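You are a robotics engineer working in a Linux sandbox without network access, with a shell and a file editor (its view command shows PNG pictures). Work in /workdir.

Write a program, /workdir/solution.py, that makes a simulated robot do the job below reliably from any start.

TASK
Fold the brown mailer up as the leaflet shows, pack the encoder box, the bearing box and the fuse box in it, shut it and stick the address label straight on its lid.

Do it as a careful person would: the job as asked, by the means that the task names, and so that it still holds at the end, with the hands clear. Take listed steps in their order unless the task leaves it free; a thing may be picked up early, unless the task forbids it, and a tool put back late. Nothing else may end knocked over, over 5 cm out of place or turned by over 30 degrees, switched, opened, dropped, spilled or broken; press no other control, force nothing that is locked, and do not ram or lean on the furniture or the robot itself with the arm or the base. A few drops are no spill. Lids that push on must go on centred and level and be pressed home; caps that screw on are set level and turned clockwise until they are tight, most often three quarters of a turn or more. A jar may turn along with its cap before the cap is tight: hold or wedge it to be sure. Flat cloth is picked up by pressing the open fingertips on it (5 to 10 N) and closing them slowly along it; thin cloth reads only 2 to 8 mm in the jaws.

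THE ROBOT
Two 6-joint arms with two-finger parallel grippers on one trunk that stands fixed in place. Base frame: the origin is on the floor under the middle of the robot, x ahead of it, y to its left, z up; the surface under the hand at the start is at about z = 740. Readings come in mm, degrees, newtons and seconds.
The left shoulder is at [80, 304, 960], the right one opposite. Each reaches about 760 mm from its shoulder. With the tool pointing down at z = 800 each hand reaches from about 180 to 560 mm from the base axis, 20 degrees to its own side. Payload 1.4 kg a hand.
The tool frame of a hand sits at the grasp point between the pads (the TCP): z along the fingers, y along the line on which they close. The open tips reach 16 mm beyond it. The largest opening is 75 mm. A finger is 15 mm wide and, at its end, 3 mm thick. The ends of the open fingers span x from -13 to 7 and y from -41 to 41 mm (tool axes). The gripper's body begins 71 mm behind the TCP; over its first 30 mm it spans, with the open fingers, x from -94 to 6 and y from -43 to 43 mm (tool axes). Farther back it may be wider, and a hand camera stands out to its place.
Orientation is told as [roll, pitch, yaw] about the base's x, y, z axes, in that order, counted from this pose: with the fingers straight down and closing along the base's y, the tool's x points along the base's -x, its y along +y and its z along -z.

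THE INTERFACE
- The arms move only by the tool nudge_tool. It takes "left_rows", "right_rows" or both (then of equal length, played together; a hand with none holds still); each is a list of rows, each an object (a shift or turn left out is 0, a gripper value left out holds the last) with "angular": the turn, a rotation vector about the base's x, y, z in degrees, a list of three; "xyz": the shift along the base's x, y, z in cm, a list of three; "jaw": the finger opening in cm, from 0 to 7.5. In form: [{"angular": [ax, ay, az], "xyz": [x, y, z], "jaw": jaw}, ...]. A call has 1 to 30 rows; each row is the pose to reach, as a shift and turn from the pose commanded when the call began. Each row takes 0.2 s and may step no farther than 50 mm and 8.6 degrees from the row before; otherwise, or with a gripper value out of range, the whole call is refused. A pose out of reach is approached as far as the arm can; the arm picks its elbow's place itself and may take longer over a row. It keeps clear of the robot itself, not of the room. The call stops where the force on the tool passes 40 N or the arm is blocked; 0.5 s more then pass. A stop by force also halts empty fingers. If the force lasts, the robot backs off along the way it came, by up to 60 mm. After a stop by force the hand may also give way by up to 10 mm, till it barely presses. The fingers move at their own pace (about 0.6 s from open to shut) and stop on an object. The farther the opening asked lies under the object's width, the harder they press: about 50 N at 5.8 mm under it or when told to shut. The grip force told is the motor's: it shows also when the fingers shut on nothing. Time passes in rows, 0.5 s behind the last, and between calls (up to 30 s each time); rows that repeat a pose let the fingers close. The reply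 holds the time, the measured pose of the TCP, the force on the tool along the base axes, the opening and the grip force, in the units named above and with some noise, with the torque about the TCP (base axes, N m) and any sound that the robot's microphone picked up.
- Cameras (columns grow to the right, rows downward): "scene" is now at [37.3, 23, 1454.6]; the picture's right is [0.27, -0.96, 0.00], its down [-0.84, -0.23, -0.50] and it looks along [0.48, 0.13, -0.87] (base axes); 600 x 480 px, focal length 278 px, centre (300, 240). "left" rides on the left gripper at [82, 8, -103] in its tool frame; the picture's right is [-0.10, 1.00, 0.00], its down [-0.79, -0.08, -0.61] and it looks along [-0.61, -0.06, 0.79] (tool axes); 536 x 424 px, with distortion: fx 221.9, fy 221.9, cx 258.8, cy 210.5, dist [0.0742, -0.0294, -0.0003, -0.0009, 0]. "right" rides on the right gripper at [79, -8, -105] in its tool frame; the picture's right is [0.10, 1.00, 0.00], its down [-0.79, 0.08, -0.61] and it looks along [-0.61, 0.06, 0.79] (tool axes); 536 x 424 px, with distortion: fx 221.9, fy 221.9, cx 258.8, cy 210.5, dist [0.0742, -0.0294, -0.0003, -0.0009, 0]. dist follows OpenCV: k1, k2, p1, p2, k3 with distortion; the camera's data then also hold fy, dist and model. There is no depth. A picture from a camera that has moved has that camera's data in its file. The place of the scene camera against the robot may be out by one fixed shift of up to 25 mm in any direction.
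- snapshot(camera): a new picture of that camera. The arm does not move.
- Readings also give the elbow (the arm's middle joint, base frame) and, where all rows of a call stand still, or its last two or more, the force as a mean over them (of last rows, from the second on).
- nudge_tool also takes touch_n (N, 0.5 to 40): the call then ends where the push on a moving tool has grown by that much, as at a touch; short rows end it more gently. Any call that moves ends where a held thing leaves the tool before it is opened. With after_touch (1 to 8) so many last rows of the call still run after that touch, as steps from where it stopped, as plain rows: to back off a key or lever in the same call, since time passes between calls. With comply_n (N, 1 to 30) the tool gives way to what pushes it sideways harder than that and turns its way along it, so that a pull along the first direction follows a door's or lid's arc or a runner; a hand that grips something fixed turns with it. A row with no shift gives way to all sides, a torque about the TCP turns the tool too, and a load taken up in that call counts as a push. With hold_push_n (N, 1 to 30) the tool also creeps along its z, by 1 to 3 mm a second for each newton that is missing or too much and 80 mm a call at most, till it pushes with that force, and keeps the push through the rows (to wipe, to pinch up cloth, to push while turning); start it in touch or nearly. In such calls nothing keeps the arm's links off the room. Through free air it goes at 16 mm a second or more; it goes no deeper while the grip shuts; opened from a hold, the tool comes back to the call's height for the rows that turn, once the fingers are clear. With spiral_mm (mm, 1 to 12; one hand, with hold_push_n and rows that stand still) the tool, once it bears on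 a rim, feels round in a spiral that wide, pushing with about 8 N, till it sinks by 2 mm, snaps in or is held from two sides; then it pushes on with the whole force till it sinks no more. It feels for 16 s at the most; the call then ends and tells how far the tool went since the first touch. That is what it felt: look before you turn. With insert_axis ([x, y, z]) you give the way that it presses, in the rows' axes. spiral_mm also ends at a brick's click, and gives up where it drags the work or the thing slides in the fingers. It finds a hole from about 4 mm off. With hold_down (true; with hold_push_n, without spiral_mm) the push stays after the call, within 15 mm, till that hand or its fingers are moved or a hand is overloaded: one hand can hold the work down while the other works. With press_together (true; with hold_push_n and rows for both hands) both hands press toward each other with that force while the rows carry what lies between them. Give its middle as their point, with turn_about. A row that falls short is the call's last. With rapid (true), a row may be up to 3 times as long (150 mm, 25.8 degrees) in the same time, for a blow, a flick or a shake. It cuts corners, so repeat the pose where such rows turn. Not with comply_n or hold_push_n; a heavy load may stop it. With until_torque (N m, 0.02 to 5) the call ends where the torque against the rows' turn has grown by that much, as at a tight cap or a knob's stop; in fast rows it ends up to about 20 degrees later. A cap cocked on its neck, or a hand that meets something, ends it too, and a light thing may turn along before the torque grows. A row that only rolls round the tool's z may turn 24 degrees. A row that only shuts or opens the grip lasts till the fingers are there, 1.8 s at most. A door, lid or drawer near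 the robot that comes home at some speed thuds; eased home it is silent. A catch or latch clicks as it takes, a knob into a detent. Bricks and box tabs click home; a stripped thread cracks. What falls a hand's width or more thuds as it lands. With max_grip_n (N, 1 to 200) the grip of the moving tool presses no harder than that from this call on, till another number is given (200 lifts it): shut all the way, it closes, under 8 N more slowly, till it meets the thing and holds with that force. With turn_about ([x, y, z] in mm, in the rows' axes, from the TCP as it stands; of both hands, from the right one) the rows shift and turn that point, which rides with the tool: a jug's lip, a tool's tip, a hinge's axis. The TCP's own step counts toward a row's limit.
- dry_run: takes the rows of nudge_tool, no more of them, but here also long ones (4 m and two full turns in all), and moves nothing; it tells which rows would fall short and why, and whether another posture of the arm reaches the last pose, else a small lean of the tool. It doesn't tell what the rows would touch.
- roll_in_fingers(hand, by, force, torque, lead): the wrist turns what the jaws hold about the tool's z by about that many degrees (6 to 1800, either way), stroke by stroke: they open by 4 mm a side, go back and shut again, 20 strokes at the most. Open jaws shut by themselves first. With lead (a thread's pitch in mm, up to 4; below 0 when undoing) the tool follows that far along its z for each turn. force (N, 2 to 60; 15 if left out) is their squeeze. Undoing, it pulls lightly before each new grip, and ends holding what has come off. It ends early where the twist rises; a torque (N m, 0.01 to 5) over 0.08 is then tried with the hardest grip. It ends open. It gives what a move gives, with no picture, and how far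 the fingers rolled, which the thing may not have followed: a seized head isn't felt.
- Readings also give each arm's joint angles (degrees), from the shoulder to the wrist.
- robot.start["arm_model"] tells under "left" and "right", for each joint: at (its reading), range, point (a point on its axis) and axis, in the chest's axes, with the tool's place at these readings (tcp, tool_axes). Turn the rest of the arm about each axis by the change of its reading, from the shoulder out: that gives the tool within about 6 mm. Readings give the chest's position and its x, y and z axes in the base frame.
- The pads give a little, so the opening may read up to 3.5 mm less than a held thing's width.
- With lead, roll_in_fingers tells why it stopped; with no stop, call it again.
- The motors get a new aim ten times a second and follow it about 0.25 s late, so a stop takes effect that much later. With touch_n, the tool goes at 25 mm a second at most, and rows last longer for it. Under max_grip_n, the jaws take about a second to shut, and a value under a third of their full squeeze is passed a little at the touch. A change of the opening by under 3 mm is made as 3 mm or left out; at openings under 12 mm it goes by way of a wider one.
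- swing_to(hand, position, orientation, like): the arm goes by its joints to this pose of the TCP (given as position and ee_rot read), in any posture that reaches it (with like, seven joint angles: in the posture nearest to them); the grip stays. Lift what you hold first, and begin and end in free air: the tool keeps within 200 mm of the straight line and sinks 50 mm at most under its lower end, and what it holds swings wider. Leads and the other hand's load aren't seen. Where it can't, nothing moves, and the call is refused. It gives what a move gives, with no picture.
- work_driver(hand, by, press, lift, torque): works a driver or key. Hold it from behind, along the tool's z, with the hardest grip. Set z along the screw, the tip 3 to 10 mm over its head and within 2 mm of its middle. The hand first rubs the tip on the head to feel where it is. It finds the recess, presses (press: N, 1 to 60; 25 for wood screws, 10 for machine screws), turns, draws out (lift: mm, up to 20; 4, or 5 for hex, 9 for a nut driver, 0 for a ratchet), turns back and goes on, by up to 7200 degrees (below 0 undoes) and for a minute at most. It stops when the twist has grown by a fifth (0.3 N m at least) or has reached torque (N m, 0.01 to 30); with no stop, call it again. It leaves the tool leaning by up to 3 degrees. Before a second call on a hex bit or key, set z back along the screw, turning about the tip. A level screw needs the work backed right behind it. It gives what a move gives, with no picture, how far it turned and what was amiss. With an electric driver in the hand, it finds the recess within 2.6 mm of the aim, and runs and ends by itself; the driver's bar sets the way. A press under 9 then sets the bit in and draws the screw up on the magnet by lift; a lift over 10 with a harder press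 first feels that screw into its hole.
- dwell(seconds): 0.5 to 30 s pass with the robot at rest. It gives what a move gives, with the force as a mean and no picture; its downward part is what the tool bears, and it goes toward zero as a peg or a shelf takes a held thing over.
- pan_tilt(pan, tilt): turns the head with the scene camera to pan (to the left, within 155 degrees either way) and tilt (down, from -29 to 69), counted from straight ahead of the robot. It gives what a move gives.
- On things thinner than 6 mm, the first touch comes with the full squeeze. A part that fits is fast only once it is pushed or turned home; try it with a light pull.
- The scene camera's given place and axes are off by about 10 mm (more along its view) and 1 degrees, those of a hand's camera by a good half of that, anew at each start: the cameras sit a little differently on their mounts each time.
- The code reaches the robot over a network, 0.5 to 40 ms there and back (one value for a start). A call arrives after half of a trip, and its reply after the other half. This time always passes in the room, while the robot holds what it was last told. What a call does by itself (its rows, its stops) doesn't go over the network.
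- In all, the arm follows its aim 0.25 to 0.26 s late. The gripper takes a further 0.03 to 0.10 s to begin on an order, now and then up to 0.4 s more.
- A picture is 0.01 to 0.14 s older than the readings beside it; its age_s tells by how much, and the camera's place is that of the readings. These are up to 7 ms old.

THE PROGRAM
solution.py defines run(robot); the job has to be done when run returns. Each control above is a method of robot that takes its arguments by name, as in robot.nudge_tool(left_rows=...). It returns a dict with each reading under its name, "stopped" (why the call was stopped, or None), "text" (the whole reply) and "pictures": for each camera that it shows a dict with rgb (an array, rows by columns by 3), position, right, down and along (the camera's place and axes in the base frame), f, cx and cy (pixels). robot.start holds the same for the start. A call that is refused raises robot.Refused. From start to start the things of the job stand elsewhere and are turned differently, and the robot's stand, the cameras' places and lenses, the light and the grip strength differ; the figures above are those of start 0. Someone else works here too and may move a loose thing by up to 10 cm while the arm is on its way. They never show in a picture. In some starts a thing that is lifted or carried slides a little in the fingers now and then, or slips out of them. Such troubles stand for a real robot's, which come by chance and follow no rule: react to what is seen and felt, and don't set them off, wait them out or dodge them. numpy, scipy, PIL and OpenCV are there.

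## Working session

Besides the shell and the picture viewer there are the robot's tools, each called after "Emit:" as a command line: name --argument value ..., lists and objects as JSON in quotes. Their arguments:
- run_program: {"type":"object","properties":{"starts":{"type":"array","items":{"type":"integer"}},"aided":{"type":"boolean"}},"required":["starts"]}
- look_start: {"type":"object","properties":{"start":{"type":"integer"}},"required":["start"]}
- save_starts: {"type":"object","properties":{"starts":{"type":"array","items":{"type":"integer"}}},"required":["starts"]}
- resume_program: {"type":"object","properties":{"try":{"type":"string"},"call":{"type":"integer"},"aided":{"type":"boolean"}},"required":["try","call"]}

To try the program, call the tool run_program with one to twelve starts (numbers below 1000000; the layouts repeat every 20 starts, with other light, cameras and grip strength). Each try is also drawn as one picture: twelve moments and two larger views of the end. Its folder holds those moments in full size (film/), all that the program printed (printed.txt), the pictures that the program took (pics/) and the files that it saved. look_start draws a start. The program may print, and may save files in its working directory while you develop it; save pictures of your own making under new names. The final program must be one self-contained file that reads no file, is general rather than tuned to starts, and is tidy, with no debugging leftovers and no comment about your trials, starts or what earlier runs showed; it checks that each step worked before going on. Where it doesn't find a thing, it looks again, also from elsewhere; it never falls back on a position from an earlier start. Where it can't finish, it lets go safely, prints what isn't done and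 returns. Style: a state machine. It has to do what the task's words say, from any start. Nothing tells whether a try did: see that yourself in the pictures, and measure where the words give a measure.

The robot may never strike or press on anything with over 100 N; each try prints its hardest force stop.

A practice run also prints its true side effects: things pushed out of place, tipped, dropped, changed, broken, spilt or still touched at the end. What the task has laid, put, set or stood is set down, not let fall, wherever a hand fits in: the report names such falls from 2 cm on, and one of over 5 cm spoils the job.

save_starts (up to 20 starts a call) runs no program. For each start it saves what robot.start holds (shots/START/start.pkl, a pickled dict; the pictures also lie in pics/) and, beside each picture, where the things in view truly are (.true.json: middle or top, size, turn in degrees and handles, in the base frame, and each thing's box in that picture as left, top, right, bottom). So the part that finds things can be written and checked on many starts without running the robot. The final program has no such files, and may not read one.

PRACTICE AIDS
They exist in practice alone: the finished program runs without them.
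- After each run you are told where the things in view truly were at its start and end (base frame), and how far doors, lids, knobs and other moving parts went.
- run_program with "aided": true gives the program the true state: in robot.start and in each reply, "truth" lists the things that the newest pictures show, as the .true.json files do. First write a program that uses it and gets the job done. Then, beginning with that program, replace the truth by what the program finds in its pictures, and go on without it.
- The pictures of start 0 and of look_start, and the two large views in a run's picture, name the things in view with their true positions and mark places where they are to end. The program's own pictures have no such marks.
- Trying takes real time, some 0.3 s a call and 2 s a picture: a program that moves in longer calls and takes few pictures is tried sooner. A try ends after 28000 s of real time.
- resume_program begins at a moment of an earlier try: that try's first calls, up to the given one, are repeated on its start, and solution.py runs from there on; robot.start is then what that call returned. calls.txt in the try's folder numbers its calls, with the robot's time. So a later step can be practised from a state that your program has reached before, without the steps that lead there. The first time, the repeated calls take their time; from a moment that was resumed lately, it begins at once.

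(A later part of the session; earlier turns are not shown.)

```bash
cd /workdir; cat expbase.py; cat src/dev.py
```

```text
TIP=np.array([1.,0,16])
def hand(M,at,along,cam,ref=TIP):
    R=M.R@tool_axes(along,cam); return Pose(M(at)-R@ref,R)
def quick_cal(rig,blank):
    park={a:Pose([330,-a.link.sign*330,930],from_rpy([0,-10,0])) for a in rig.arms.values()}
    rig.play({a:line(a.goal,park[a]) for a in park}); S=[]
    for a in park:
        s=-a.link.sign
        for yaw,tx,ty,d in ((0,0,0,290),(-45,0,-25,230),(-100,15,0,290),(-90,-30,-15,200),(-20,-35,0,230),(30,0,-15,260),(0,-10,10,190)):
            R=turn([tx*s,ty,0])@turn(Z*s*yaw)@FINGERS_DOWN
            cam=blank.pose([0,30,0])-R@unit([-.3,0,.95])*d; P=Pose(cam-R@[82,0,-103],R)
            P.p[2]=max(P.p[2],815)
            while a.margin(P)<4: P=Pose(P.p+unit(a.link.root-P.p)*[3,3,0],turn(np.cross(P.R[:,2],unit((P.p-a.link.root)*[1,1,0])))@P.R)
            rig.go(a,P,settle=2); v=rig.look(a); v.doubt=np.array([12.]*3+[4.]*3); S.append(Sighting(a,v,blank))
        rig.go(a,park[a],settle=0)
        a.cast=float(np.median([x.view.cast for x in S if x.arm is a]))
    print([x.agreeing for x in S])
    B,e=calibrate(list(park),[x for x in S if x.agreeing>70],blank); print('cal',B.place,e)
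    for a in park: print(a.errors)
    return B
def to_truth(rig,B,M):
    """re-gauges the calibration so that the blank lies where the truth says"""
    G=M*B.pose.inv()
    for a in rig.arms.values():
        T=G*a.root(a.errors); a.errors[9:12]=rotvec(T.R); a.errors[6:9]=T(a.link.root)-a.link.root; a.goal=a.pose
def show(rig,tag,M=None,cam=None):
    o=rig.robot.snapshot(camera=cam) if cam else rig.robot.last
    s=f'[{rig.robot.n}] {tag}: '
    for a in rig.arms.values():
        if a.pose.p[2]<900 and not getattr(a,'holding',0):
            P=a.pose; e=P.minus(a.goal); s+=f'{a.side[0]} tip{M.inv()(P(getattr(a,"ref",TIP)))} e{e[:3]@M.R} F{a.force@M.R} w{a.width:.0f} | '
    print(s+angles(o))

def touch(rig,arm,P,depth=7):
    """P: pose at which the tip should just touch. returns height error"""
    rig.play({arm:line(arm.goal,P.shifted(Z*6))+line(P.shifted(Z*6),P.shifted(-Z*depth),mm=5)},settle=1)
    dz=arm.pose.p[2]-P.p[2]
    if dz<-depth+4: rig.go(arm,P.shifted(-Z*(depth+6)),mm=4,settle=1); dz=arm.pose.p[2]-P.p[2]
    return dz+.3

def resume(robot):
    n,obj=restore(robot); robot=Counting(robot,n); obj[0].robot=robot; obj[0].take(robot.start)
    for a in obj[0].arms.values():
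        if not hasattr(a,'heading'): a.heading=np.zeros(6)
    return (robot,)+tuple(obj)

def fpose(M,at,out,tilt,cam,w,finger=1):
    """pose with the inner (finger=1) or outer (-1) pad's tip at `at`; tilt>0 leans the hand's top inward"""
    out=np.array(out,float); al=out*sind(tilt)-Z*cosd(tilt); y=tool_axes(al,cam)[:,1]
    inward=-out*cosd(tilt)-Z*sind(tilt)
    ref=TIP+Y*(w/2)*finger*np.sign(y@inward)
    return hand(M,at,al,cam,ref),ref
LOG=[]
_send=Rig.send
def _logged(self,rows,options):
    ok=_send(self,rows,options)
    if ok:
        for a in rows[0]: LOG.append((a.side,a.link.inverse(a.command),a.q.copy(),a.force.copy(),np.array(self.reply[a.side+'_ft_torque']),a.heading.copy(),a.goal.p.copy()))
        pickle.dump(LOG,open('log.pkl','wb'))
    return ok
Rig.send=_logged
def straddle(rig,arm,M,at,out,cam,T,w0=75,W=20,G=9):
    W=-Z*W; at=np.array(at,float)
    def P(at,t,w):
        p,arm.ref=fpose(M,at,out,t,cam,w); return p
    def tip():
        P(at,0,arm.width); return M.inv()(arm.pose(arm.ref))
    rig.play({arm:line(arm.goal,P(at+Z*30,0,w0),jaw=w0)},settle=2)
    rig.go(arm,P(at-Z*6,0,w0),mm=5,settle=1); at=tip(); rig.play({arm:[Step(P(at,0,w0),push=W*k) for k in (.4,.7,.7)]})
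    rig.play({arm:[Step(arm.goal,jaw=0,push=W*.7)]*3},settle=4,max_grip_n=G)
    w=arm.width; p=tip(); show(rig,'squeezed',M)
    rig.play({arm:[Step(P(p,t,w),push=W) for t in np.linspace(3,T,int(T/3.3))]},settle=1); show(rig,'tilt',M)
    rig.play({arm:[Step(P(p,T,w),jaw=min(75,w+10),push=W*.3)]*2+line(P(p,T,w),P(p+Z*45,T*.7,w),mm=15)},max_grip_n=200)
    arm.ref=TIP

def press(rig,arm,H,N=20,jaw=70,**k):
    rig.play({arm:line(arm.goal,H.shifted(Z*30),jaw=jaw)+line(H.shifted(Z*30),H.shifted(-Z*6),mm=9)+[Step(H.shifted(-Z*3),push=-Z*N)]},settle=1,**k)
def e2(a): return np.array([-cosd(a),sind(a)])
def chainP(t1,t2,r): return 73*e2(t1)+7*e2(t1+t2/2)+r*e2(t1+t2)
def retreat(rig,arm,d=90,**k):
    rig.go(arm,arm.goal.shifted(-arm.goal.R[:,2]*d),**k)
def crease(length,a): return 0.04*length*min(a,15)*(a>0)
def follow(rig,paths,rows=4,most=8,tag=None,M=None,keep=False,**k):
    n=max(map(len,paths.values()))
    for a in paths:
        if not keep: a.load=np.zeros(3)
    for first in range(0,n,rows):
        part={a:[Step(s.pose,s.jaw,a.load+s.push) for s in st[min(first,len(st)-1):first+rows]] for a,st in paths.items()}
        if not rig.play(part,settle=1,**k): return False
        for a in paths:
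            q=a.joints_for(a.goal); give=np.degrees(a.link.jacobian(q).T/STIFFNESS[:,None])
            a.load=a.load+0.7*np.linalg.lstsq(np.r_[give,0.1*np.eye(3)],np.r_[q-a.q,0,0,0],rcond=None)[0]
            a.load*=min(1,most/max(np.linalg.norm(a.load),1e-6))
        if tag: show(rig,f'{tag}{first+rows} load{list(paths)[0].load@M.R}',M)
    return True

PARK=lambda a:Pose([330,-a.link.sign*330,930],from_rpy([0,-10,0]))
def now(rig,place=None):
    """the mailer as it truly is"""
    o=rig.robot.last; t=truth(o); A=getattr(rig,'A',np.zeros(len(PANELS))); P=getattr(rig,'P',None)
    if 'brown mailer' in t: m=t['brown mailer']; P=[m['centre'][0],m['centre'][1],m['yaw']]
    for n,k in TRUE.items():
        if k in t: A[INDEX[n]]=t[k]['now']
    rig.A,rig.P=A,P; return Mailer(P,A)
TRUE={('wall',-1):'front wall',('wall',1):'back wall','lid':'lid','tuck':'tuck flap'}
for s_,n_ in((-1,'left'),(1,'right')): TRUE.update({('outer',s_):n_+' outer wall',('top',s_):n_+' wall top',('inner',s_):n_+' inner wall',('ear',s_,-1):n_+' front ear',('ear',s_,1):n_+' back ear',('wing',s_):n_+' lid wing'})
class Flap:
    def __init__(s,rig,arm,M,hinge,out,L,length,cam,jaw=60):
        s.rig,s.arm,s.M,s.hinge,s.out,s.L,s.length,s.cam,s.jaw=rig,arm,M,np.array(hinge,float),np.array(out,float),L,length,cam,jaw
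    def P(s,r,a,z=0,t=4,inw=0):
        p,s.arm.ref=fpose(s.M,s.hinge+r*(s.out*cosd(a)+Z*sind(a))+Z*z-s.out*inw,s.out,-t,s.cam,s.jaw,-1); return p
    def W(s,a,f,n): return s.M.R@(-s.out*(f*cosd(a)+n*sind(a))+Z*(n*cosd(a)-f*sind(a)))
    def crack(s,top=45,F=6):
        rig,arm,P,W,L,M=s.rig,s.arm,s.P,s.W,s.L,s.M; z0=-2.7
        rig.play({arm:line(arm.goal,P(L+5,0,50),jaw=s.jaw)+line(P(L+5,0,50),P(L+5,0,10),mm=20)},settle=1)
        rig.play({arm:line(arm.goal,P(L+5,0,z0),mm=5)+[Step(P(L+5,0,z0),push=W(0,0,-4))]},settle=1); show(rig,'down',M)
        rig.play({arm:[Step(P(L+2,0,z0),push=W(0,F*.5,-4)),Step(P(L,0,z0),push=W(0,F,-3)),Step(P(L,0,z0),push=W(0,F,-2)),Step(P(L,0,z0),push=W(0,F,-1))]},settle=1); show(rig,'edge',M)
        inw=np.clip((M.inv()(arm.pose(arm.ref))-s.hinge)@-s.out+L,-3,6)
        arc=lambda a:Step(P(L,a,z0*cosd(a),inw=inw),push=W(a,F,crease(s.length,a)/L))
        A=np.linspace(4,top,12)
        for i in (0,6): rig.play({arm:[arc(a) for a in A[i:i+6]]},settle=1); show(rig,f'lift{A[i+5]:.0f}',M)
        a=top*.6
        rig.play({arm:[Step(P(L,a,z0,inw=inw),push=W(a,F/3,0)),Step(P(L+10,a*.7,z0,inw=inw))]},settle=1); show(rig,'off',M)
    def raise_(s,a0,top,t=18,deep=12):
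        rig,arm,P,W,L,M=s.rig,s.arm,s.P,s.W,s.L,s.M
        d=min(deep,L*sind(a0)-1.5-0)
        def arc(a):
            k=np.interp(a+t,[80,105],[0,1])
            edge=P(L,a,-d*cosd(t)-1.5,t,inw=d*sind(t)-1.5*sind(a)); face=P(L-deep,a,-1.5*cosd(a),t,inw=-1.5*sind(a))
            return Step(edge.toward(face,k),push=W(a,2*(1-k),crease(s.length,a)/(L-deep*k)))
        S=arc(a0).pose
        rig.play({arm:line(arm.goal,S.shifted(M.R@s.out*9),mm=10,jaw=s.jaw)+line(S.shifted(M.R@s.out*9),S,mm=4)},settle=1); show(rig,'under',M)
        follow(rig,{arm:[arc(a) for a in np.linspace(a0+3,top,int((top-a0)/6))]},rows=5,tag='raise',M=M)

def pinch_wall(rig,arm,M,s,e,f0,t0,t1,a=26,h=35,grip=20):
    """e: -1 front, +1 back; tilt>0: hand's top toward the robot"""
    def P(phi,du=0):
        t=t0+e*(phi-f0)
        c=np.array([s*(85+du),e*(46.5+h*cosd(phi)-a*sind(phi)),-1.5+h*sind(phi)+a*cosd(phi)]); arm.ref=np.array([-1.,0,9])
        return hand(M,c,[0,sind(t),-cosd(t)],-Y,arm.ref)
    S=P(f0); top=f0+abs(t1-t0); A=P(f0,6); A=A.shifted(-A.R[:,2]*55)
    rig.play({arm:line(arm.goal,A,jaw=50)+line(A,P(f0,4),mm=15)+[Step(S)]},settle=1); show(rig,'over ear',M)
    rig.play({arm:[Step(S,jaw=0)]},settle=4,max_grip_n=grip); show(rig,'pinched',M)
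    follow(rig,{arm:[Step(P(f)) for f in np.linspace(f0+4,top,12)]},rows=6,tag='wall',M=M)
    rig.play({arm:[Step(arm.goal,jaw=30)]*3+line(arm.goal,arm.goal.shifted(-arm.goal.R[:,2]*60),mm=20)},settle=1,max_grip_n=200); show(rig,'free',M)
def curl(rig,arm,M,s,start,key,r=44):
    def step(t1,t2,t,w,share):
        a=t1+t2; b=max(a,96-t); p=chainP(t1,t2,71.4)-(71.4-r)*e2(b)-3*np.array([sind(b),cosd(b)]); n1=np.array([sind(t1),cosd(t1)])
        w=float(np.clip(w*(1-share)+share*((p@n1+1.5)/sind(t1+t)-1.5),0,75))
        P,arm.ref=fpose(M,[s*(88.2-p[0]),0,max(p[1]-1.5,2)],s*X,-t,-Y,w+3); return Step(P,jaw=w)
    key=np.array([(*start,key[0][2],0,0)]+key,float); S=step(*key[0]).pose; A=S.shifted(M.R@[s*30,0,2])
    rig.play({arm:line(arm.goal,A.shifted(Z*70+M.R@[s*20,0,0]),jaw=0)+line(A.shifted(Z*70+M.R@[s*20,0,0]),A,mm=25)+line(A,S,mm=10)},settle=1); show(rig,'behind',M)
    for k0,k1 in zip(key,key[1:]):
        rig.play({arm:[step(*(k0+(k1-k0)*x)) for x in np.arange(1,6)/5]},settle=1); show(rig,f'curl{k1}',M)

class Plane:
    """2-D work across a crease: x inward from the hinge, z up from it"""
    def __init__(s,rig,arm,M,hinge,out,cam=-Y):
        s.rig,s.arm,s.M,s.hinge,s.out,s.cam=rig,arm,M,np.array([hinge[0],hinge[1],-1.5]),np.array(out,float),cam
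    def P(s,xz,t,w):
        p,s.arm.ref=fpose(s.M,s.hinge-s.out*xz[0]+Z*xz[1],s.out,-t,s.cam,w,-1); return p
    def W(s,f): return s.M.R@(-s.out*f[0]+Z*f[1])
    def tip(s):
        p=s.M.inv()(s.arm.pose(s.arm.ref))-s.hinge; return np.array([-p@s.out,p[2]])
    def lift(s,L,length,top,w=60,F=6,deep=14,tilt=18,t0=4):
        rig,arm,P,W,M=s.rig,s.arm,s.P,s.W,s.M; n=lambda a:e2(a+90); z0=-1.2
        at=lambda r,z:P((-r,z),t0,w)
        rig.play({arm:line(arm.goal,at(L+14,95),jaw=w)+line(at(L+14,95),at(L+5,12),mm=25)},settle=1)
        rig.play({arm:line(arm.goal,at(L+5,z0),mm=5)+[Step(at(L+5,z0),push=W((0,-4)))]},settle=1); show(rig,'down',M)
        rig.play({arm:[Step(at(L+2,z0),push=W((F*.5,-4)))]+[Step(at(L,z0),push=W((F,-k))) for k in (3,2,1)]},settle=1); show(rig,'edge',M)
        L=L-np.clip(s.tip()[0]+L,-3,6)
        def arc(a):
            k=np.interp(a,[55,95],[0,1]); t=np.interp(a,[30,80],[t0,tilt])
            return Step(P(e2(a)*(L-deep*k)+n(a)*(z0-.3*k),t,w),push=W(-e2(a)*F*(1-k)+n(a)*crease(length,a)/(L-deep*k)))
        A=np.r_[np.arange(4,min(top,40),4.),np.linspace(40,top,int((top-40)/6)+1)]
        for i in range(0,len(A),6): rig.play({arm:[arc(a) for a in A[i:i+6]]},settle=1); show(rig,f'lift{A[i:i+6][-1]:.0f}',M)
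        return arc
    def close(s,t1,t2,r=50):
        rig,arm,P,W,M=s.rig,s.arm,s.P,s.W,s.M
        def st(a,t,d,w,gap=0):
            # the outer pad touches the wall's top corner, tip d past it
            c=73*e2(a)-1.5*e2(a+90); f=np.array([sind(t),-cosd(t)]); y=np.array([cosd(t),sind(t)])
            return Step(P(c+f*d-y*gap,t,w),jaw=w)
        t=min(45,90-t1)
        S=st(t1,t,-45,60,5).pose
        rig.play({arm:line(arm.goal,S.shifted(Z*40),jaw=60)+line(S.shifted(Z*40),S,mm=20)},settle=1); show(rig,'ready',M)
        keys=np.array([(t1,t,-45,60,5),(t1,t,12,60,4),(t1+10,min(45,80-t1),18,60,0),(65,27,25,58,0),(90,2,32,56,0),(90,1,45,36,0),(90,0,52,12,0)],float)
        for k0,k1 in zip(keys,keys[1:]):
            rig.play({arm:[st(*(k0+(k1-k0)*x)) for x in np.arange(1,6)/5]},settle=1); show(rig,f'close{k1}',M)
        if r==0: return st
        rig.play({arm:[Step(arm.goal,jaw=0)]},settle=3,max_grip_n=30); show(rig,'pinch',M,arm.side)
        rig.play({arm:[Step(arm.goal,jaw=30)]*2},settle=1,max_grip_n=200); show(rig,'open',M)
        rig.go(arm,arm.goal.shifted(Z*90),mm=20,settle=1); show(rig,'free',M,arm.side)
    def grab(s,L,w,F=6,t0=4,high=95):
        rig,arm,P,W,M=s.rig,s.arm,s.P,s.W,s.M; z0=-1.2
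        at=lambda r,z:P((-r,z),t0,w)
        rig.play({arm:line(arm.goal,at(L+14,high),jaw=w)+line(at(L+14,high),at(L+7,12),mm=25)},settle=1)
        rig.play({arm:line(arm.goal,at(L+7,z0),mm=5)+[Step(at(L+7,z0),push=W((0,-4)))]},settle=1); show(rig,'down',M)
        rig.play({arm:[Step(at(L+4,z0),push=W((F*.4,-3))),Step(at(L+1,z0),push=W((F*.7,-3)))]+[Step(at(L,z0),push=W((F,-k))) for k in (3,2,1)]},settle=1); show(rig,'edge',M)
        return np.clip(s.tip()[0]+L,-3,6)
    def curl(s,keys,w=45):
        rig,arm,P,W,M=s.rig,s.arm,s.P,s.W,s.M; n=lambda a:e2(a+90)
        inw=s.grab(151.3,w)
        def st(t1,t2,deep,t,F):
            a=t1+t2
            return Step(P(73*e2(t1)+(78.3-deep-inw)*e2(a)-1.3*n(a),t,w),push=W(-e2(a)*F+n(a)*min(a/25,1)*.7))
        keys=np.array([(0,0,0,4,6)]+keys,float)
        for k0,k1 in zip(keys,keys[1:]):
            rig.play({arm:[st(*(k0+(k1-k0)*x)) for x in np.arange(1,6)/5]},settle=1); show(rig,f'curl{k1}',M)
    def crack(s,L,length,top,w=45,F=6):
        rig,arm,P,W,M=s.rig,s.arm,s.P,s.W,s.M; n=lambda a:e2(a+90)
        L=L-s.grab(L,w)
        arc=lambda a:Step(P(e2(a)*L-n(a)*1.2,4,w),push=W(-e2(a)*F+n(a)*crease(length,a)/L))
        rig.play({arm:[arc(a) for a in np.linspace(4,top,int(top/4))]},settle=1); show(rig,f'lift{top}',M)
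        a=top*.6
        rig.play({arm:[Step(P(e2(a)*L-n(a)*1.2,4,w),push=W(-e2(a)*F/3)),Step(P(e2(a*.7)*(L+10),4,w)),Step(P(e2(a*.7)*(L+25),4,w))]},settle=1); show(rig,'off',M)
    def sweep(s,keys,approach=True):
        """closed fingers: (angle, radius, tilt) of the tip behind a flap"""
        rig,arm,P,W,M=s.rig,s.arm,s.P,s.W,s.M; n=lambda a:e2(a+90)
        st=lambda a,r,t:Step(P(np.maximum(e2(a)*r-n(a)*4.5,[-999,2.5]),t,0),jaw=0)
        keys=np.array(keys,float); S=st(*keys[0]).pose
        if approach: rig.play({arm:line(arm.goal,S.shifted(Z*25),jaw=0)+line(S.shifted(Z*25),S,mm=10)},settle=1); show(rig,'behind',M)
        for k0,k1 in zip(keys,keys[1:]):
            rig.play({arm:[st(*(k0+(k1-k0)*x)) for x in np.arange(1,6)/5]},settle=1); show(rig,f'sweep{k1}',M)
def hold(rig,arm,M,u,v,lean,back=0,N=20,jaw=0,high=100):
    """presses with the closed tips; lean: top toward the arm's own side; back: top toward the robot"""
    R=M.R@turn(Y*lean*arm.link.sign)@turn(X*back)@tool_axes(-Z,-Y); H=Pose(M([u,v,0])-R@TIP,R)
    if getattr(arm,'holding',0): rig.play({arm:[Step(arm.pose)]+line(arm.pose,arm.pose.shifted(Z*high))})
    print('hold margin',round(arm.margin(H),1)); arm.holding=0; arm.ref=TIP
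    rig.play({arm:line(arm.goal,H.shifted(Z*high),jaw=jaw)+line(H.shifted(Z*high),H.shifted(Z*20))+line(H.shifted(Z*20),H.shifted(-Z*4),mm=8)+[Step(H.shifted(-Z*3),push=-Z*N)]},settle=1)
< truncated lines 231-290 >
...np.array([(u,v,0) for u in range(-230,231,10) for v in range(-110,271,10)],float); g=g[depth(g)>16]
    mid=way[n//2]; c=mid([0,25,0]); pts={}
    for a in (rig.left,rig.right):
        want=c+Y*-a.link.sign*125; want[0]=np.clip(want[0],330,430)
        pts[a]=g[np.argmin(np.linalg.norm(mid(g)-want,axis=1))]; a.ref=TIP
    tr={a:[upright(a,w(pts[a])) for w in way] for a in pts}
    print('drag',list(pts.values()),[round(min(a.margin(p) for p in tr[a])) for a in tr])
    rig.play({a:line(a.goal,t[0].shifted(Z*70),jaw=0) for a,t in tr.items()})
    rig.play({a:line(a.goal,t[0].shifted(Z*12))+line(t[0].shifted(Z*12),t[0].shifted(-Z*2),mm=6)+[Step(t[0].shifted(-Z*2),push=-Z*N)] for a,t in tr.items()},settle=1)
    rig.play({a:[Step(q.shifted(-Z*2),push=-Z*N+unit(q.p-p.p)*N*.5) for p,q in zip(t,t[1:])] for a,t in tr.items()},settle=1); show(rig,'dragged',T)
    rig.play({a:[Step(a.pose,push=-Z*N)]*2+[Step(a.pose)]+line(a.pose,a.pose.shifted(Z*70)) for a in tr}); show(rig,'off',T)
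def holdw(rig,arm,p,lean,back=0,N=20,high=70,side=0):
    if getattr(arm,'holding',0): unhold(rig,arm,high)
    H=upright(arm,p,lean,back); arm.ref=TIP; print('hold margin',round(arm.margin(H),1))
    rig.play({arm:line(arm.goal,H.shifted(Z*high),jaw=0)+line(H.shifted(Z*high),H.shifted(Z*20))+line(H.shifted(Z*20),H.shifted(-Z*3),mm=8)+[Step(H.shifted(-Z*3),push=-Z*N*k) for k in (.5,1)]},settle=1)
    show(rig,'hold',now(rig).pose); arm.holding=1
def scoop(s,L,length,keys,F=4,t0=10,high=40,rows=5,w=0):
    """closed fingers. keys: (angle, overlap past the edge, depth down the face, tilt, preload)"""
    rig,arm,W,M=s.rig,s.arm,s.W,s.M; n=lambda a:e2(a+90)
    def P(xz,t):
        p,arm.ref=fpose(M,s.hinge-s.out*xz[0]+Z*xz[1],s.out,-t,s.cam,6 if w==0 else w,1 if w==0 else -1); return p
    z0=-1.5+(6 if w==0 else 3)*sind(t0); at=lambda r,z=z0-.5:P((-r,z),t0)
    rig.play({arm:line(arm.goal,at(L+14,high),jaw=w)+line(at(L+14,high),at(L+7,12),mm=25)},settle=1)
    rig.play({arm:line(arm.goal,at(L+7),mm=5)+[Step(at(L+7),push=W((0,-4)))]},settle=1); show(rig,'down',M)
    rig.play({arm:[Step(at(L+4),push=W((F*.4,-3))),Step(at(L+1),push=W((F*.7,-3)))]+[Step(at(L),push=W((F,-k))) for k in (3,2,1)]},settle=1); show(rig,'edge',M)
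    L=L-np.clip(s.tip()[0]+L,-3,6)
    def st(a,d,deep,t,F):
        c=(L-deep)*e2(a)-1.5*n(a)+d*np.array([sind(t),-cosd(t)])
        return Step(P(np.maximum(c,[-999,z0-.5]),t),push=W(-e2(a)*F+n(a)*crease(length,a)/(L-deep)))
    keys=np.array([(0,0,0,t0,F)]+keys,float)
    for k0,k1 in zip(keys,keys[1:]):
        if not rig.play({arm:[st(*(k0+(k1-k0)*x)) for x in np.arange(1,rows+1)/rows]},settle=1): raise SystemExit
        show(rig,f'scoop{k1}',M)
    return st
_play=Rig.play
def _guarded(self,paths,settle=0,**k):
    for a,st in paths.items():
        m=min(a.margin(s.pose) for s in st)
        if m<1.5: print('OUT OF REACH',a.side,round(m,1),st[-1].pose.p); raise SystemExit
    if not _play(self,paths,settle,**k) and not getattr(self,'soft',0): raise SystemExit
    return True
Rig.play=_guarded
def run(robot):
    try: main(robot)
    except SystemExit: print('aborted')
def strad(rig,arm,M,edge,out,cam,T,gap=5,W=22,G=8,t0=-2.6,back=True):
    """edge: (u,v) of the flap's edge; the outer pad lands gap outside it"""
    out=np.array(out,float); at=np.array([*edge,0.])-out*(75-gap); W=-Z*W
    def P(at,t,w):
        p,arm.ref=fpose(M,at,out,t,cam,w); return p
    def tip():
        P(at,0,arm.width); return M.inv()(arm.pose(arm.ref))
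    def sh(tag): show(rig,f'{tag} sq{arm.squeeze:.1f} w{arm.width:.1f} tilt{np.degrees(np.arcsin((M.R@out)@arm.pose.R[:,2])):.1f}',M)
    rig.play({arm:line(arm.goal,P(at+Z*45,t0,75),jaw=75)+line(P(at+Z*45,t0,75),P(at+Z*12,t0,75),mm=20)},settle=1)
    rig.play({arm:line(arm.goal,P(at,t0,75),mm=5)+[Step(P(at,t0,75),push=W*k) for k in (.3,.5)]},settle=1); sh('down')
    rig.play({arm:[Step(arm.goal,jaw=75-gap-5,push=W*.5)]*2},settle=2,max_grip_n=G); sh('met')
    w=arm.width; p=tip(); p[2]=0
    rig.play({arm:[Step(P(p,t0,w),push=W),Step(P(p,t0+1.5,w),push=W),Step(P(p,t0+3,w),jaw=w-9,push=W)]},settle=2); sh('firm')
    A=np.linspace(3,T,12)
    for i in (0,4,8): rig.play({arm:[Step(P(p,t,w),push=W) for t in A[i:i+4]]},settle=1); sh(f'tilt{A[i+3]:.0f}')
    w=arm.width; w2=min(75,w+7)
    rig.play({arm:[Step(P(p,T,w),push=W*.4),Step(P(p+Z,T,w2),jaw=w2,push=W*.1),Step(P(p+Z*4,T,w2))]+line(P(p+Z*4,T,w2),P(p+Z*45+out*5,T*.7,w2),mm=15)},max_grip_n=200); sh('off')
    arm.ref=TIP
def strad(rig,arm,M,edge,out,cam,T,w0=75,W=22,G=8):
    """edge: (u,v) of the flap's edge. The outer pad is slid up to it first."""
    out=np.array(out,float); E=np.array([*edge,-3.]); W=-Z*W; t0=-2.3
    def P(at,t,w,f=1):
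        p,arm.ref=fpose(M,at,out,t,cam,w,f); return p
    def tip():
        P(E,0,arm.width); return M.inv()(arm.pose(arm.ref))
    def sh(tag): show(rig,f'{tag} sq{arm.squeeze:.1f} w{arm.width:.1f} tilt{np.degrees(np.arcsin((M.R@out)@arm.pose.R[:,2])):.1f}',M)
    O=lambda d,z=0,t=-7:P(E+out*d+Z*z,t,w0,-1); inw=-M.R@out
    rig.play({arm:line(arm.goal,O(8,45),jaw=w0)+line(O(8,45),O(8,12),mm=20)},settle=1)
    rig.play({arm:line(arm.goal,O(8),mm=5)+[Step(O(8),push=-Z*3)]+[Step(O(d),push=-Z*2.5+inw*2.5) for d in (4,0,-3,-4)]},settle=1); sh('slid')
    d=(M.inv()(arm.pose(arm.ref))-E)@out
    rig.play({arm:[Step(O(d,0,t),push=W*k) for t,k in((-5,.15),(-3,.2),(t0,.35),(t0,.5))]},settle=1); sh('down')
    p=tip(); p[2]=0
    rig.play({arm:[Step(P(p,t0,w0),jaw=w0-4,push=W*.7),Step(P(p,t0+1,w0-1),push=W),Step(P(p,t0+2,w0-1),push=W),Step(P(p,t0+3,w0-2),jaw=w0-11,push=W)]},settle=2,max_grip_n=G); sh('firm')
    w=arm.width; p=tip(); p[2]=0
    A=np.linspace(3,T,12)
    for i in (0,6): rig.play({arm:[Step(P(p,t,w),push=W) for t in A[i:i+6]]},settle=1); sh(f'tilt{A[i+5]:.0f}')
    w=arm.width; w2=min(75,w+3.5)
    rig.play({arm:[Step(P(p,T,w),push=W*.35)]})
    rig.play({arm:[Step(P(p,T,w),push=W*.2,jaw=w2),Step(P(p+Z*2,T,w2)),Step(P(p+Z*6+out*2,T,w2))]+line(P(p+Z*6+out*2,T,w2),P(p+Z*45+out*8,T*.7,w2),mm=15)},max_grip_n=200); sh('off')
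    arm.ref=TIP
def holdw(rig,arm,p,lean,back=0,N=20,high=70,jaw=0,yaw=0):
    if getattr(arm,'holding',0): unhold(rig,arm,high)
    R=turn(X*lean*arm.link.sign)@turn(-Y*back)@turn(Z*yaw)@FINGERS_DOWN; H=Pose(p-R@TIP,R); arm.ref=TIP
    rig.play({arm:line(arm.goal,H.shifted(Z*high),jaw=jaw)+line(H.shifted(Z*high),H.shifted(Z*20))+line(H.shifted(Z*20),H.shifted(-Z*3),mm=8)+[Step(H.shifted(-Z*3),push=-Z*N*k) for k in (.5,1)]},settle=1)
    show(rig,'hold',now(rig).pose); arm.holding=1
BOXES={'encoder box':(85,52),'bearing box':(75,48),'fuse box':(65,42)}
def above(arm,p,yaw,lean=0):
    az=np.degrees(np.arctan2(*(p-arm.link.root)[1::-1])); yaw=az+wrap(yaw-az,180)
    R=turn(Z*yaw)@FINGERS_DOWN; P=Pose(p-R@TIP,R); way=unit((p-arm.link.root)*[1,1,0])
    for t in range(0,41,2):
        Rt=turn(np.cross(way,Z)*t)@R; P=Pose(p-Rt@TIP,Rt)
        if min(arm.margin(P),arm.margin(P.shifted(Z*60)))>3: break
    return P
def pick(rig,arm,name):
    t=truth(rig.robot.snapshot(camera='scene'))[name]; P=above(arm,np.array([*t['centre'][:2],743.]),t['yaw'])
    rig.play({arm:line(arm.goal,P.shifted(Z*60),jaw=75)+line(P.shifted(Z*60),P,mm=15)},settle=1)
    rig.play({arm:[Step(P,jaw=BOXES[name][1]+6)]*2}); rig.play({arm:[Step(P,jaw=0)]},settle=4,max_grip_n=15); print('picked',name,arm.width,arm.squeeze)
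    rig.go(arm,P.shifted(Z*60),mm=20); return P
def put(rig,arm,P):
    rig.play({arm:line(arm.goal,P.shifted(Z*50))+line(P.shifted(Z*50),P.shifted(-Z*2),mm=12)},settle=1)
    rig.play({arm:[Step(P,jaw=min(75,arm.width+15))]*2+line(P,P.shifted(Z*60),mm=20)},max_grip_n=200)

def swing_test(rig,arm):
    P=arm.link.forward(arm.q).shifted(Z*15)
    rpy=Rotation.from_matrix(P.R@FINGERS_DOWN).as_euler('xyz',degrees=True)
    rig.take(rig.robot.swing_to(hand=arm.side,position=P.p.tolist(),orientation=rpy.tolist())); print(rig.reply['text'][:300])
    arm.command=P; print('after swing',arm.link.forward(arm.q).minus(P))
    m=arm.link.inverse(P); rig.resync(arm); print('resync says',arm.link.inverse(arm.command)-(m+2.5*np.array([0.5, -0.8, 1, -1, 1, 1])))
def sweep(s,keys,mom=100,approach=True,rows=5):
    """closed fingers: (angle, radius, tilt) of the tip behind a flap"""
    rig,arm,P,W,M=s.rig,s.arm,s.P,s.W,s.M; n=lambda a:e2(a+90)
    st=lambda a,r,t,f=0:Step(P(np.maximum(e2(a)*r-n(a)*4.5,[-999,2.5]),t,0),jaw=0,push=W(n(a)*f*mom/r))
    keys=np.array(keys,float); S=st(*keys[0]).pose
    if approach: rig.play({arm:line(arm.goal,S.shifted(Z*25),jaw=0)+line(S.shifted(Z*25),S,mm=10)},settle=1); show(rig,'behind',M)
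    for k0,k1 in zip(keys,keys[1:]):
        rig.play({arm:[st(*(k0+(k1-k0)*x),f=(k1[0]>k0[0])*1.2) for x in np.arange(1,rows+1)/rows]},settle=1); show(rig,f'sweep{k1}',M)
def carry(rig,arm,to,u=-25,z=38):
    m=now(rig); M=m.pose; F=m[('wall',-1)]; v=-46.5-(z+12)/np.tan(np.radians(max(F,45))); arm.ref=TIP
    H=hand(M,[u,v,z],-Z,-X)
    rig.play({arm:line(arm.goal,H.shifted(Z*65),jaw=62)+line(H.shifted(Z*65),H,mm=20)},settle=1)
    rig.play({arm:[Step(H.shifted(M.R@[0,(-46.5-v)*k/6,12*k/6]),jaw=62-62*k/6) for k in range(1,7)]},settle=2,max_grip_n=200); show(rig,'pinched',M)
    q=M.inv()(arm.pose(TIP)); H=hand(M,q+Z*2,-Z,-X)
    M2=M.shifted(M.R@[0,q[1]+46.5,0]); G=M2.inv()*H; T=flat_pose(to[0],to[1],743,to[2]); d=T.minus(M2); n=int(max(abs(d[5])/6,np.linalg.norm(d[:3])/20))+1
    rig.play({arm:[Step(M2.nudged(d*(k+1)/n)*G) for k in range(n)]},settle=1); show(rig,'carried',T)
    H=arm.goal; rig.play({arm:[Step(H,jaw=j) for j in (12,25,40,62)]+line(H,H.shifted(Z*65),mm=20)}); show(rig,'off',T)
def lean_axes(M,out,back,yaw=0):
    """top toward mailer +u by out, toward the front by back; camera toward the front"""
    return M.R@turn(X*back)@turn(Y*out)@turn(Z*yaw)@tool_axes(-Z,-Y)
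def holdm(rig,arm,M,u,v,out,back=0,N=22,high=90,jaw=0):
    if getattr(arm,'holding',0): unhold(rig,arm,high)
    R=lean_axes(M,out,back); H=Pose(M([u,v,0])-R@TIP,R); arm.ref=TIP
    rig.play({arm:line(arm.goal,H.shifted(Z*high),jaw=jaw)+line(H.shifted(Z*high),H.shifted(Z*20))+line(H.shifted(Z*20),H.shifted(-Z*3),mm=8)+[Step(H.shifted(-Z*3),push=-Z*N*k) for k in (.5,1)]},settle=1)
    show(rig,'hold',M); arm.holding=1
def ear(rig,arm,s,e,lean,back,top=115,a=33,h=42,give=22):
    m=now(rig); M=m.pose; f0=m[('wall',e)]; R=lean_axes(M,s*lean,back); arm.ref=TIP
    def st(psi,gap=0,a=a,f=1):
        k=np.clip(psi/15,0,1)*f; mm=m.bent({('wall',e):f0+give*k*max(cosd(psi),0),('ear',s,e):psi}); F=mm.frame(('ear',s,e)); n=F.R[:,2]
        half=8*abs(n@R[:,0])+3*abs(n@R[:,1])
        return Step(Pose(F([s*(85+a),e*(46.5+h),-3-half-gap])-R@TIP,R),jaw=0,push=n*1.5*k)
    S=st(0,7).pose; A=S.shifted(M.R@[s*40,0,12])
    rig.play({arm:line(arm.goal,A.shifted(Z*60),jaw=0)+line(A.shifted(Z*60),A,mm=25)+line(A,S,mm=15)},settle=1); show(rig,'behind',M)
    for p0,p1 in((0,40),(40,80),(80,top)):
        rig.play({arm:[st(p) for p in np.linspace(p0,p1,6)[1:]]},settle=1); show(rig,f'ear{p1}',M)
    B=st(55,4,f=0).pose
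    rig.play({arm:[st(p,f=0) for p in np.linspace(top,60,4)[1:]]+line(B,B.shifted(M.R@[s*30,0,15]),mm=15)},settle=1); show(rig,'off',M)
from scipy.spatial import ConvexHull
_g=np.array([(u,v,-1.5) for u in np.arange(-243,244,4.) for v in np.arange(-119,276,4.)]); _o=PANEL_MAP[((_g[:,1]+300)*2).astype(int),((_g[:,0]+300)*2).astype(int)]
SKIN,SKIN_PANEL=np.vstack([_g[_o>=0],RIM]),np.r_[_o[_o>=0],RIM_PANEL]
_H={}
def hulls(w):
    w=round(w)
    if w not in _H: _H[w]=[ConvexHull(p).equations for p in hand_parts(w)]
    return _H[w]
PARTS=['f-','f+','body','wrist','cam']
def clear(pose,w,m,skip=()):
    """nearest (gap, part, panel) and the lowest point of body"""
    keep=~np.isin(SKIN_PANEL,[INDEX[k] for k in skip]); q=pose.inv()(m.locate(SKIN[keep],SKIN_PANEL[keep]))
    D=np.array([(q@h[:,:3].T+h[:,3]).max(1) for h in hulls(w)])-1.5; i,j=np.unravel_index(D.argmin(),D.shape)
    low=min(pose(p)[:,2].min() for p in hand_parts(w)[2:])-740
    return f'{D[i,j]:.0f} {PARTS[i]} {PANELS[SKIN_PANEL[keep][j]].name} low{low:.0f}'
def earpose(m,s,e,psi,out,back,yaw,a,h,give=20,gap=0,f=1):
    R=lean_axes(m.pose,s*out,back,-s*yaw); k=np.clip(psi/15,0,1)*f
    mm=m.bent({('wall',e):m[('wall',e)]+give*k*max(cosd(psi),0),('ear',s,e):psi}); F=mm.frame(('ear',s,e)); n=F.R[:,2]
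    half=8*abs(n@R[:,0])+3*abs(n@R[:,1])
    return Step(Pose(F([s*(85+a),e*(46.5+h),-3-half-gap])-R@TIP,R),jaw=0,push=n*1.5*k),mm

import pickle, os, glob
np.set_printoptions(precision=1, suppress=True, linewidth=200)
def truth(o): return {t['name'].replace('brown mailer ',''):t for t in o.get('truth',[])}
def mailer_truth(o):
    t=truth(o)['brown mailer']; return flat_pose(t['centre'][0],t['centre'][1],743,t['yaw'])
def strip(o): return {k:v for k,v in o.items() if k not in('pictures',)}
SHORT={'front wall':'F','back wall':'B','lid':'Lid','tuck flap':'T'}
for s_ in SIDES:
    for a_,b_ in (('outer wall','o'),('wall top','t'),('inner wall','i'),('front ear','fe'),('back ear','be'),('lid wing','w')): SHORT[f'{s_} {a_}']=s_[0].upper()+b_
def angles(o):
    t=truth(o); m=t.get('brown mailer')
    return (f"M{[round(x) for x in m['centre']]} {m['yaw']:.0f} t{m['tilt']:.0f} " if m else '')+' '.join(f"{v}={t[k]['now']:.0f}" for k,v in SHORT.items() if k in t and abs(t[k]['now'])>0.6)
class Counting:
    def __init__(s,robot,n=0): s._r=robot; s.n=n; s.start=robot.start; s.Refused=robot.Refused; s.last=robot.start
    def __getattr__(s,name):
        f=getattr(s._r,name)
        def call(**k):
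            s.n+=1; o=f(**k); s.last=o
            for ln in o['text'].split('\n'):
                if any(w in ln.lower() for w in('sound','click','thud','heard')): print('   SOUND',s.n,ln[:150])
            return o
        return call
def save(obj,rig,name):
    r=rig.robot; rig.robot=None; rep=rig.reply; rig.reply=strip(rep)
    dump((r.n,r.last['clock'] if 'clock' in r.last else rep['clock'],rep['left_position'],rep['right_position'],obj),f'ck_{r.n}_{name}.pkl'); rig.robot=r; rig.reply=rep; print(f'== checkpoint {name}: call {r.n} t={rep["clock"]}')
class Pk(pickle.Pickler):
    def persistent_id(s,o): return o.__name__ if isinstance(o,type) and globals().get(o.__name__) is o and o.__module__==Pose.__module__ else None
class Unp(pickle.Unpickler):
    def persistent_load(s,n): return globals()[n]
def dump(o,f):
    with open(f,'wb') as h: Pk(h).dump(o)
def undump(f): return Unp(open(f,'rb')).load()
def restore(robot):
    """the newest checkpoint whose clock and hands match robot.start"""
    st=robot.start
    if st.get('clock',1)==0: return None
    best=None
    for f in sorted(glob.glob('/workdir/runs/*/ck_*.pkl'),key=os.path.getmtime,reverse=True)[:150]:
        try: n,t,l,r,obj=Unp(open(f,'rb')).load()
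        except Exception: continue
        e=np.abs(np.r_[l,r]-np.r_[st['left_position'],st['right_position']]).max()+min(abs(st['clock']-t),5)
        if best is None or e<best[0]-.3: best=e,f,n,obj
    print('restored',best[1],round(best[0],1)); return best[2:]
```

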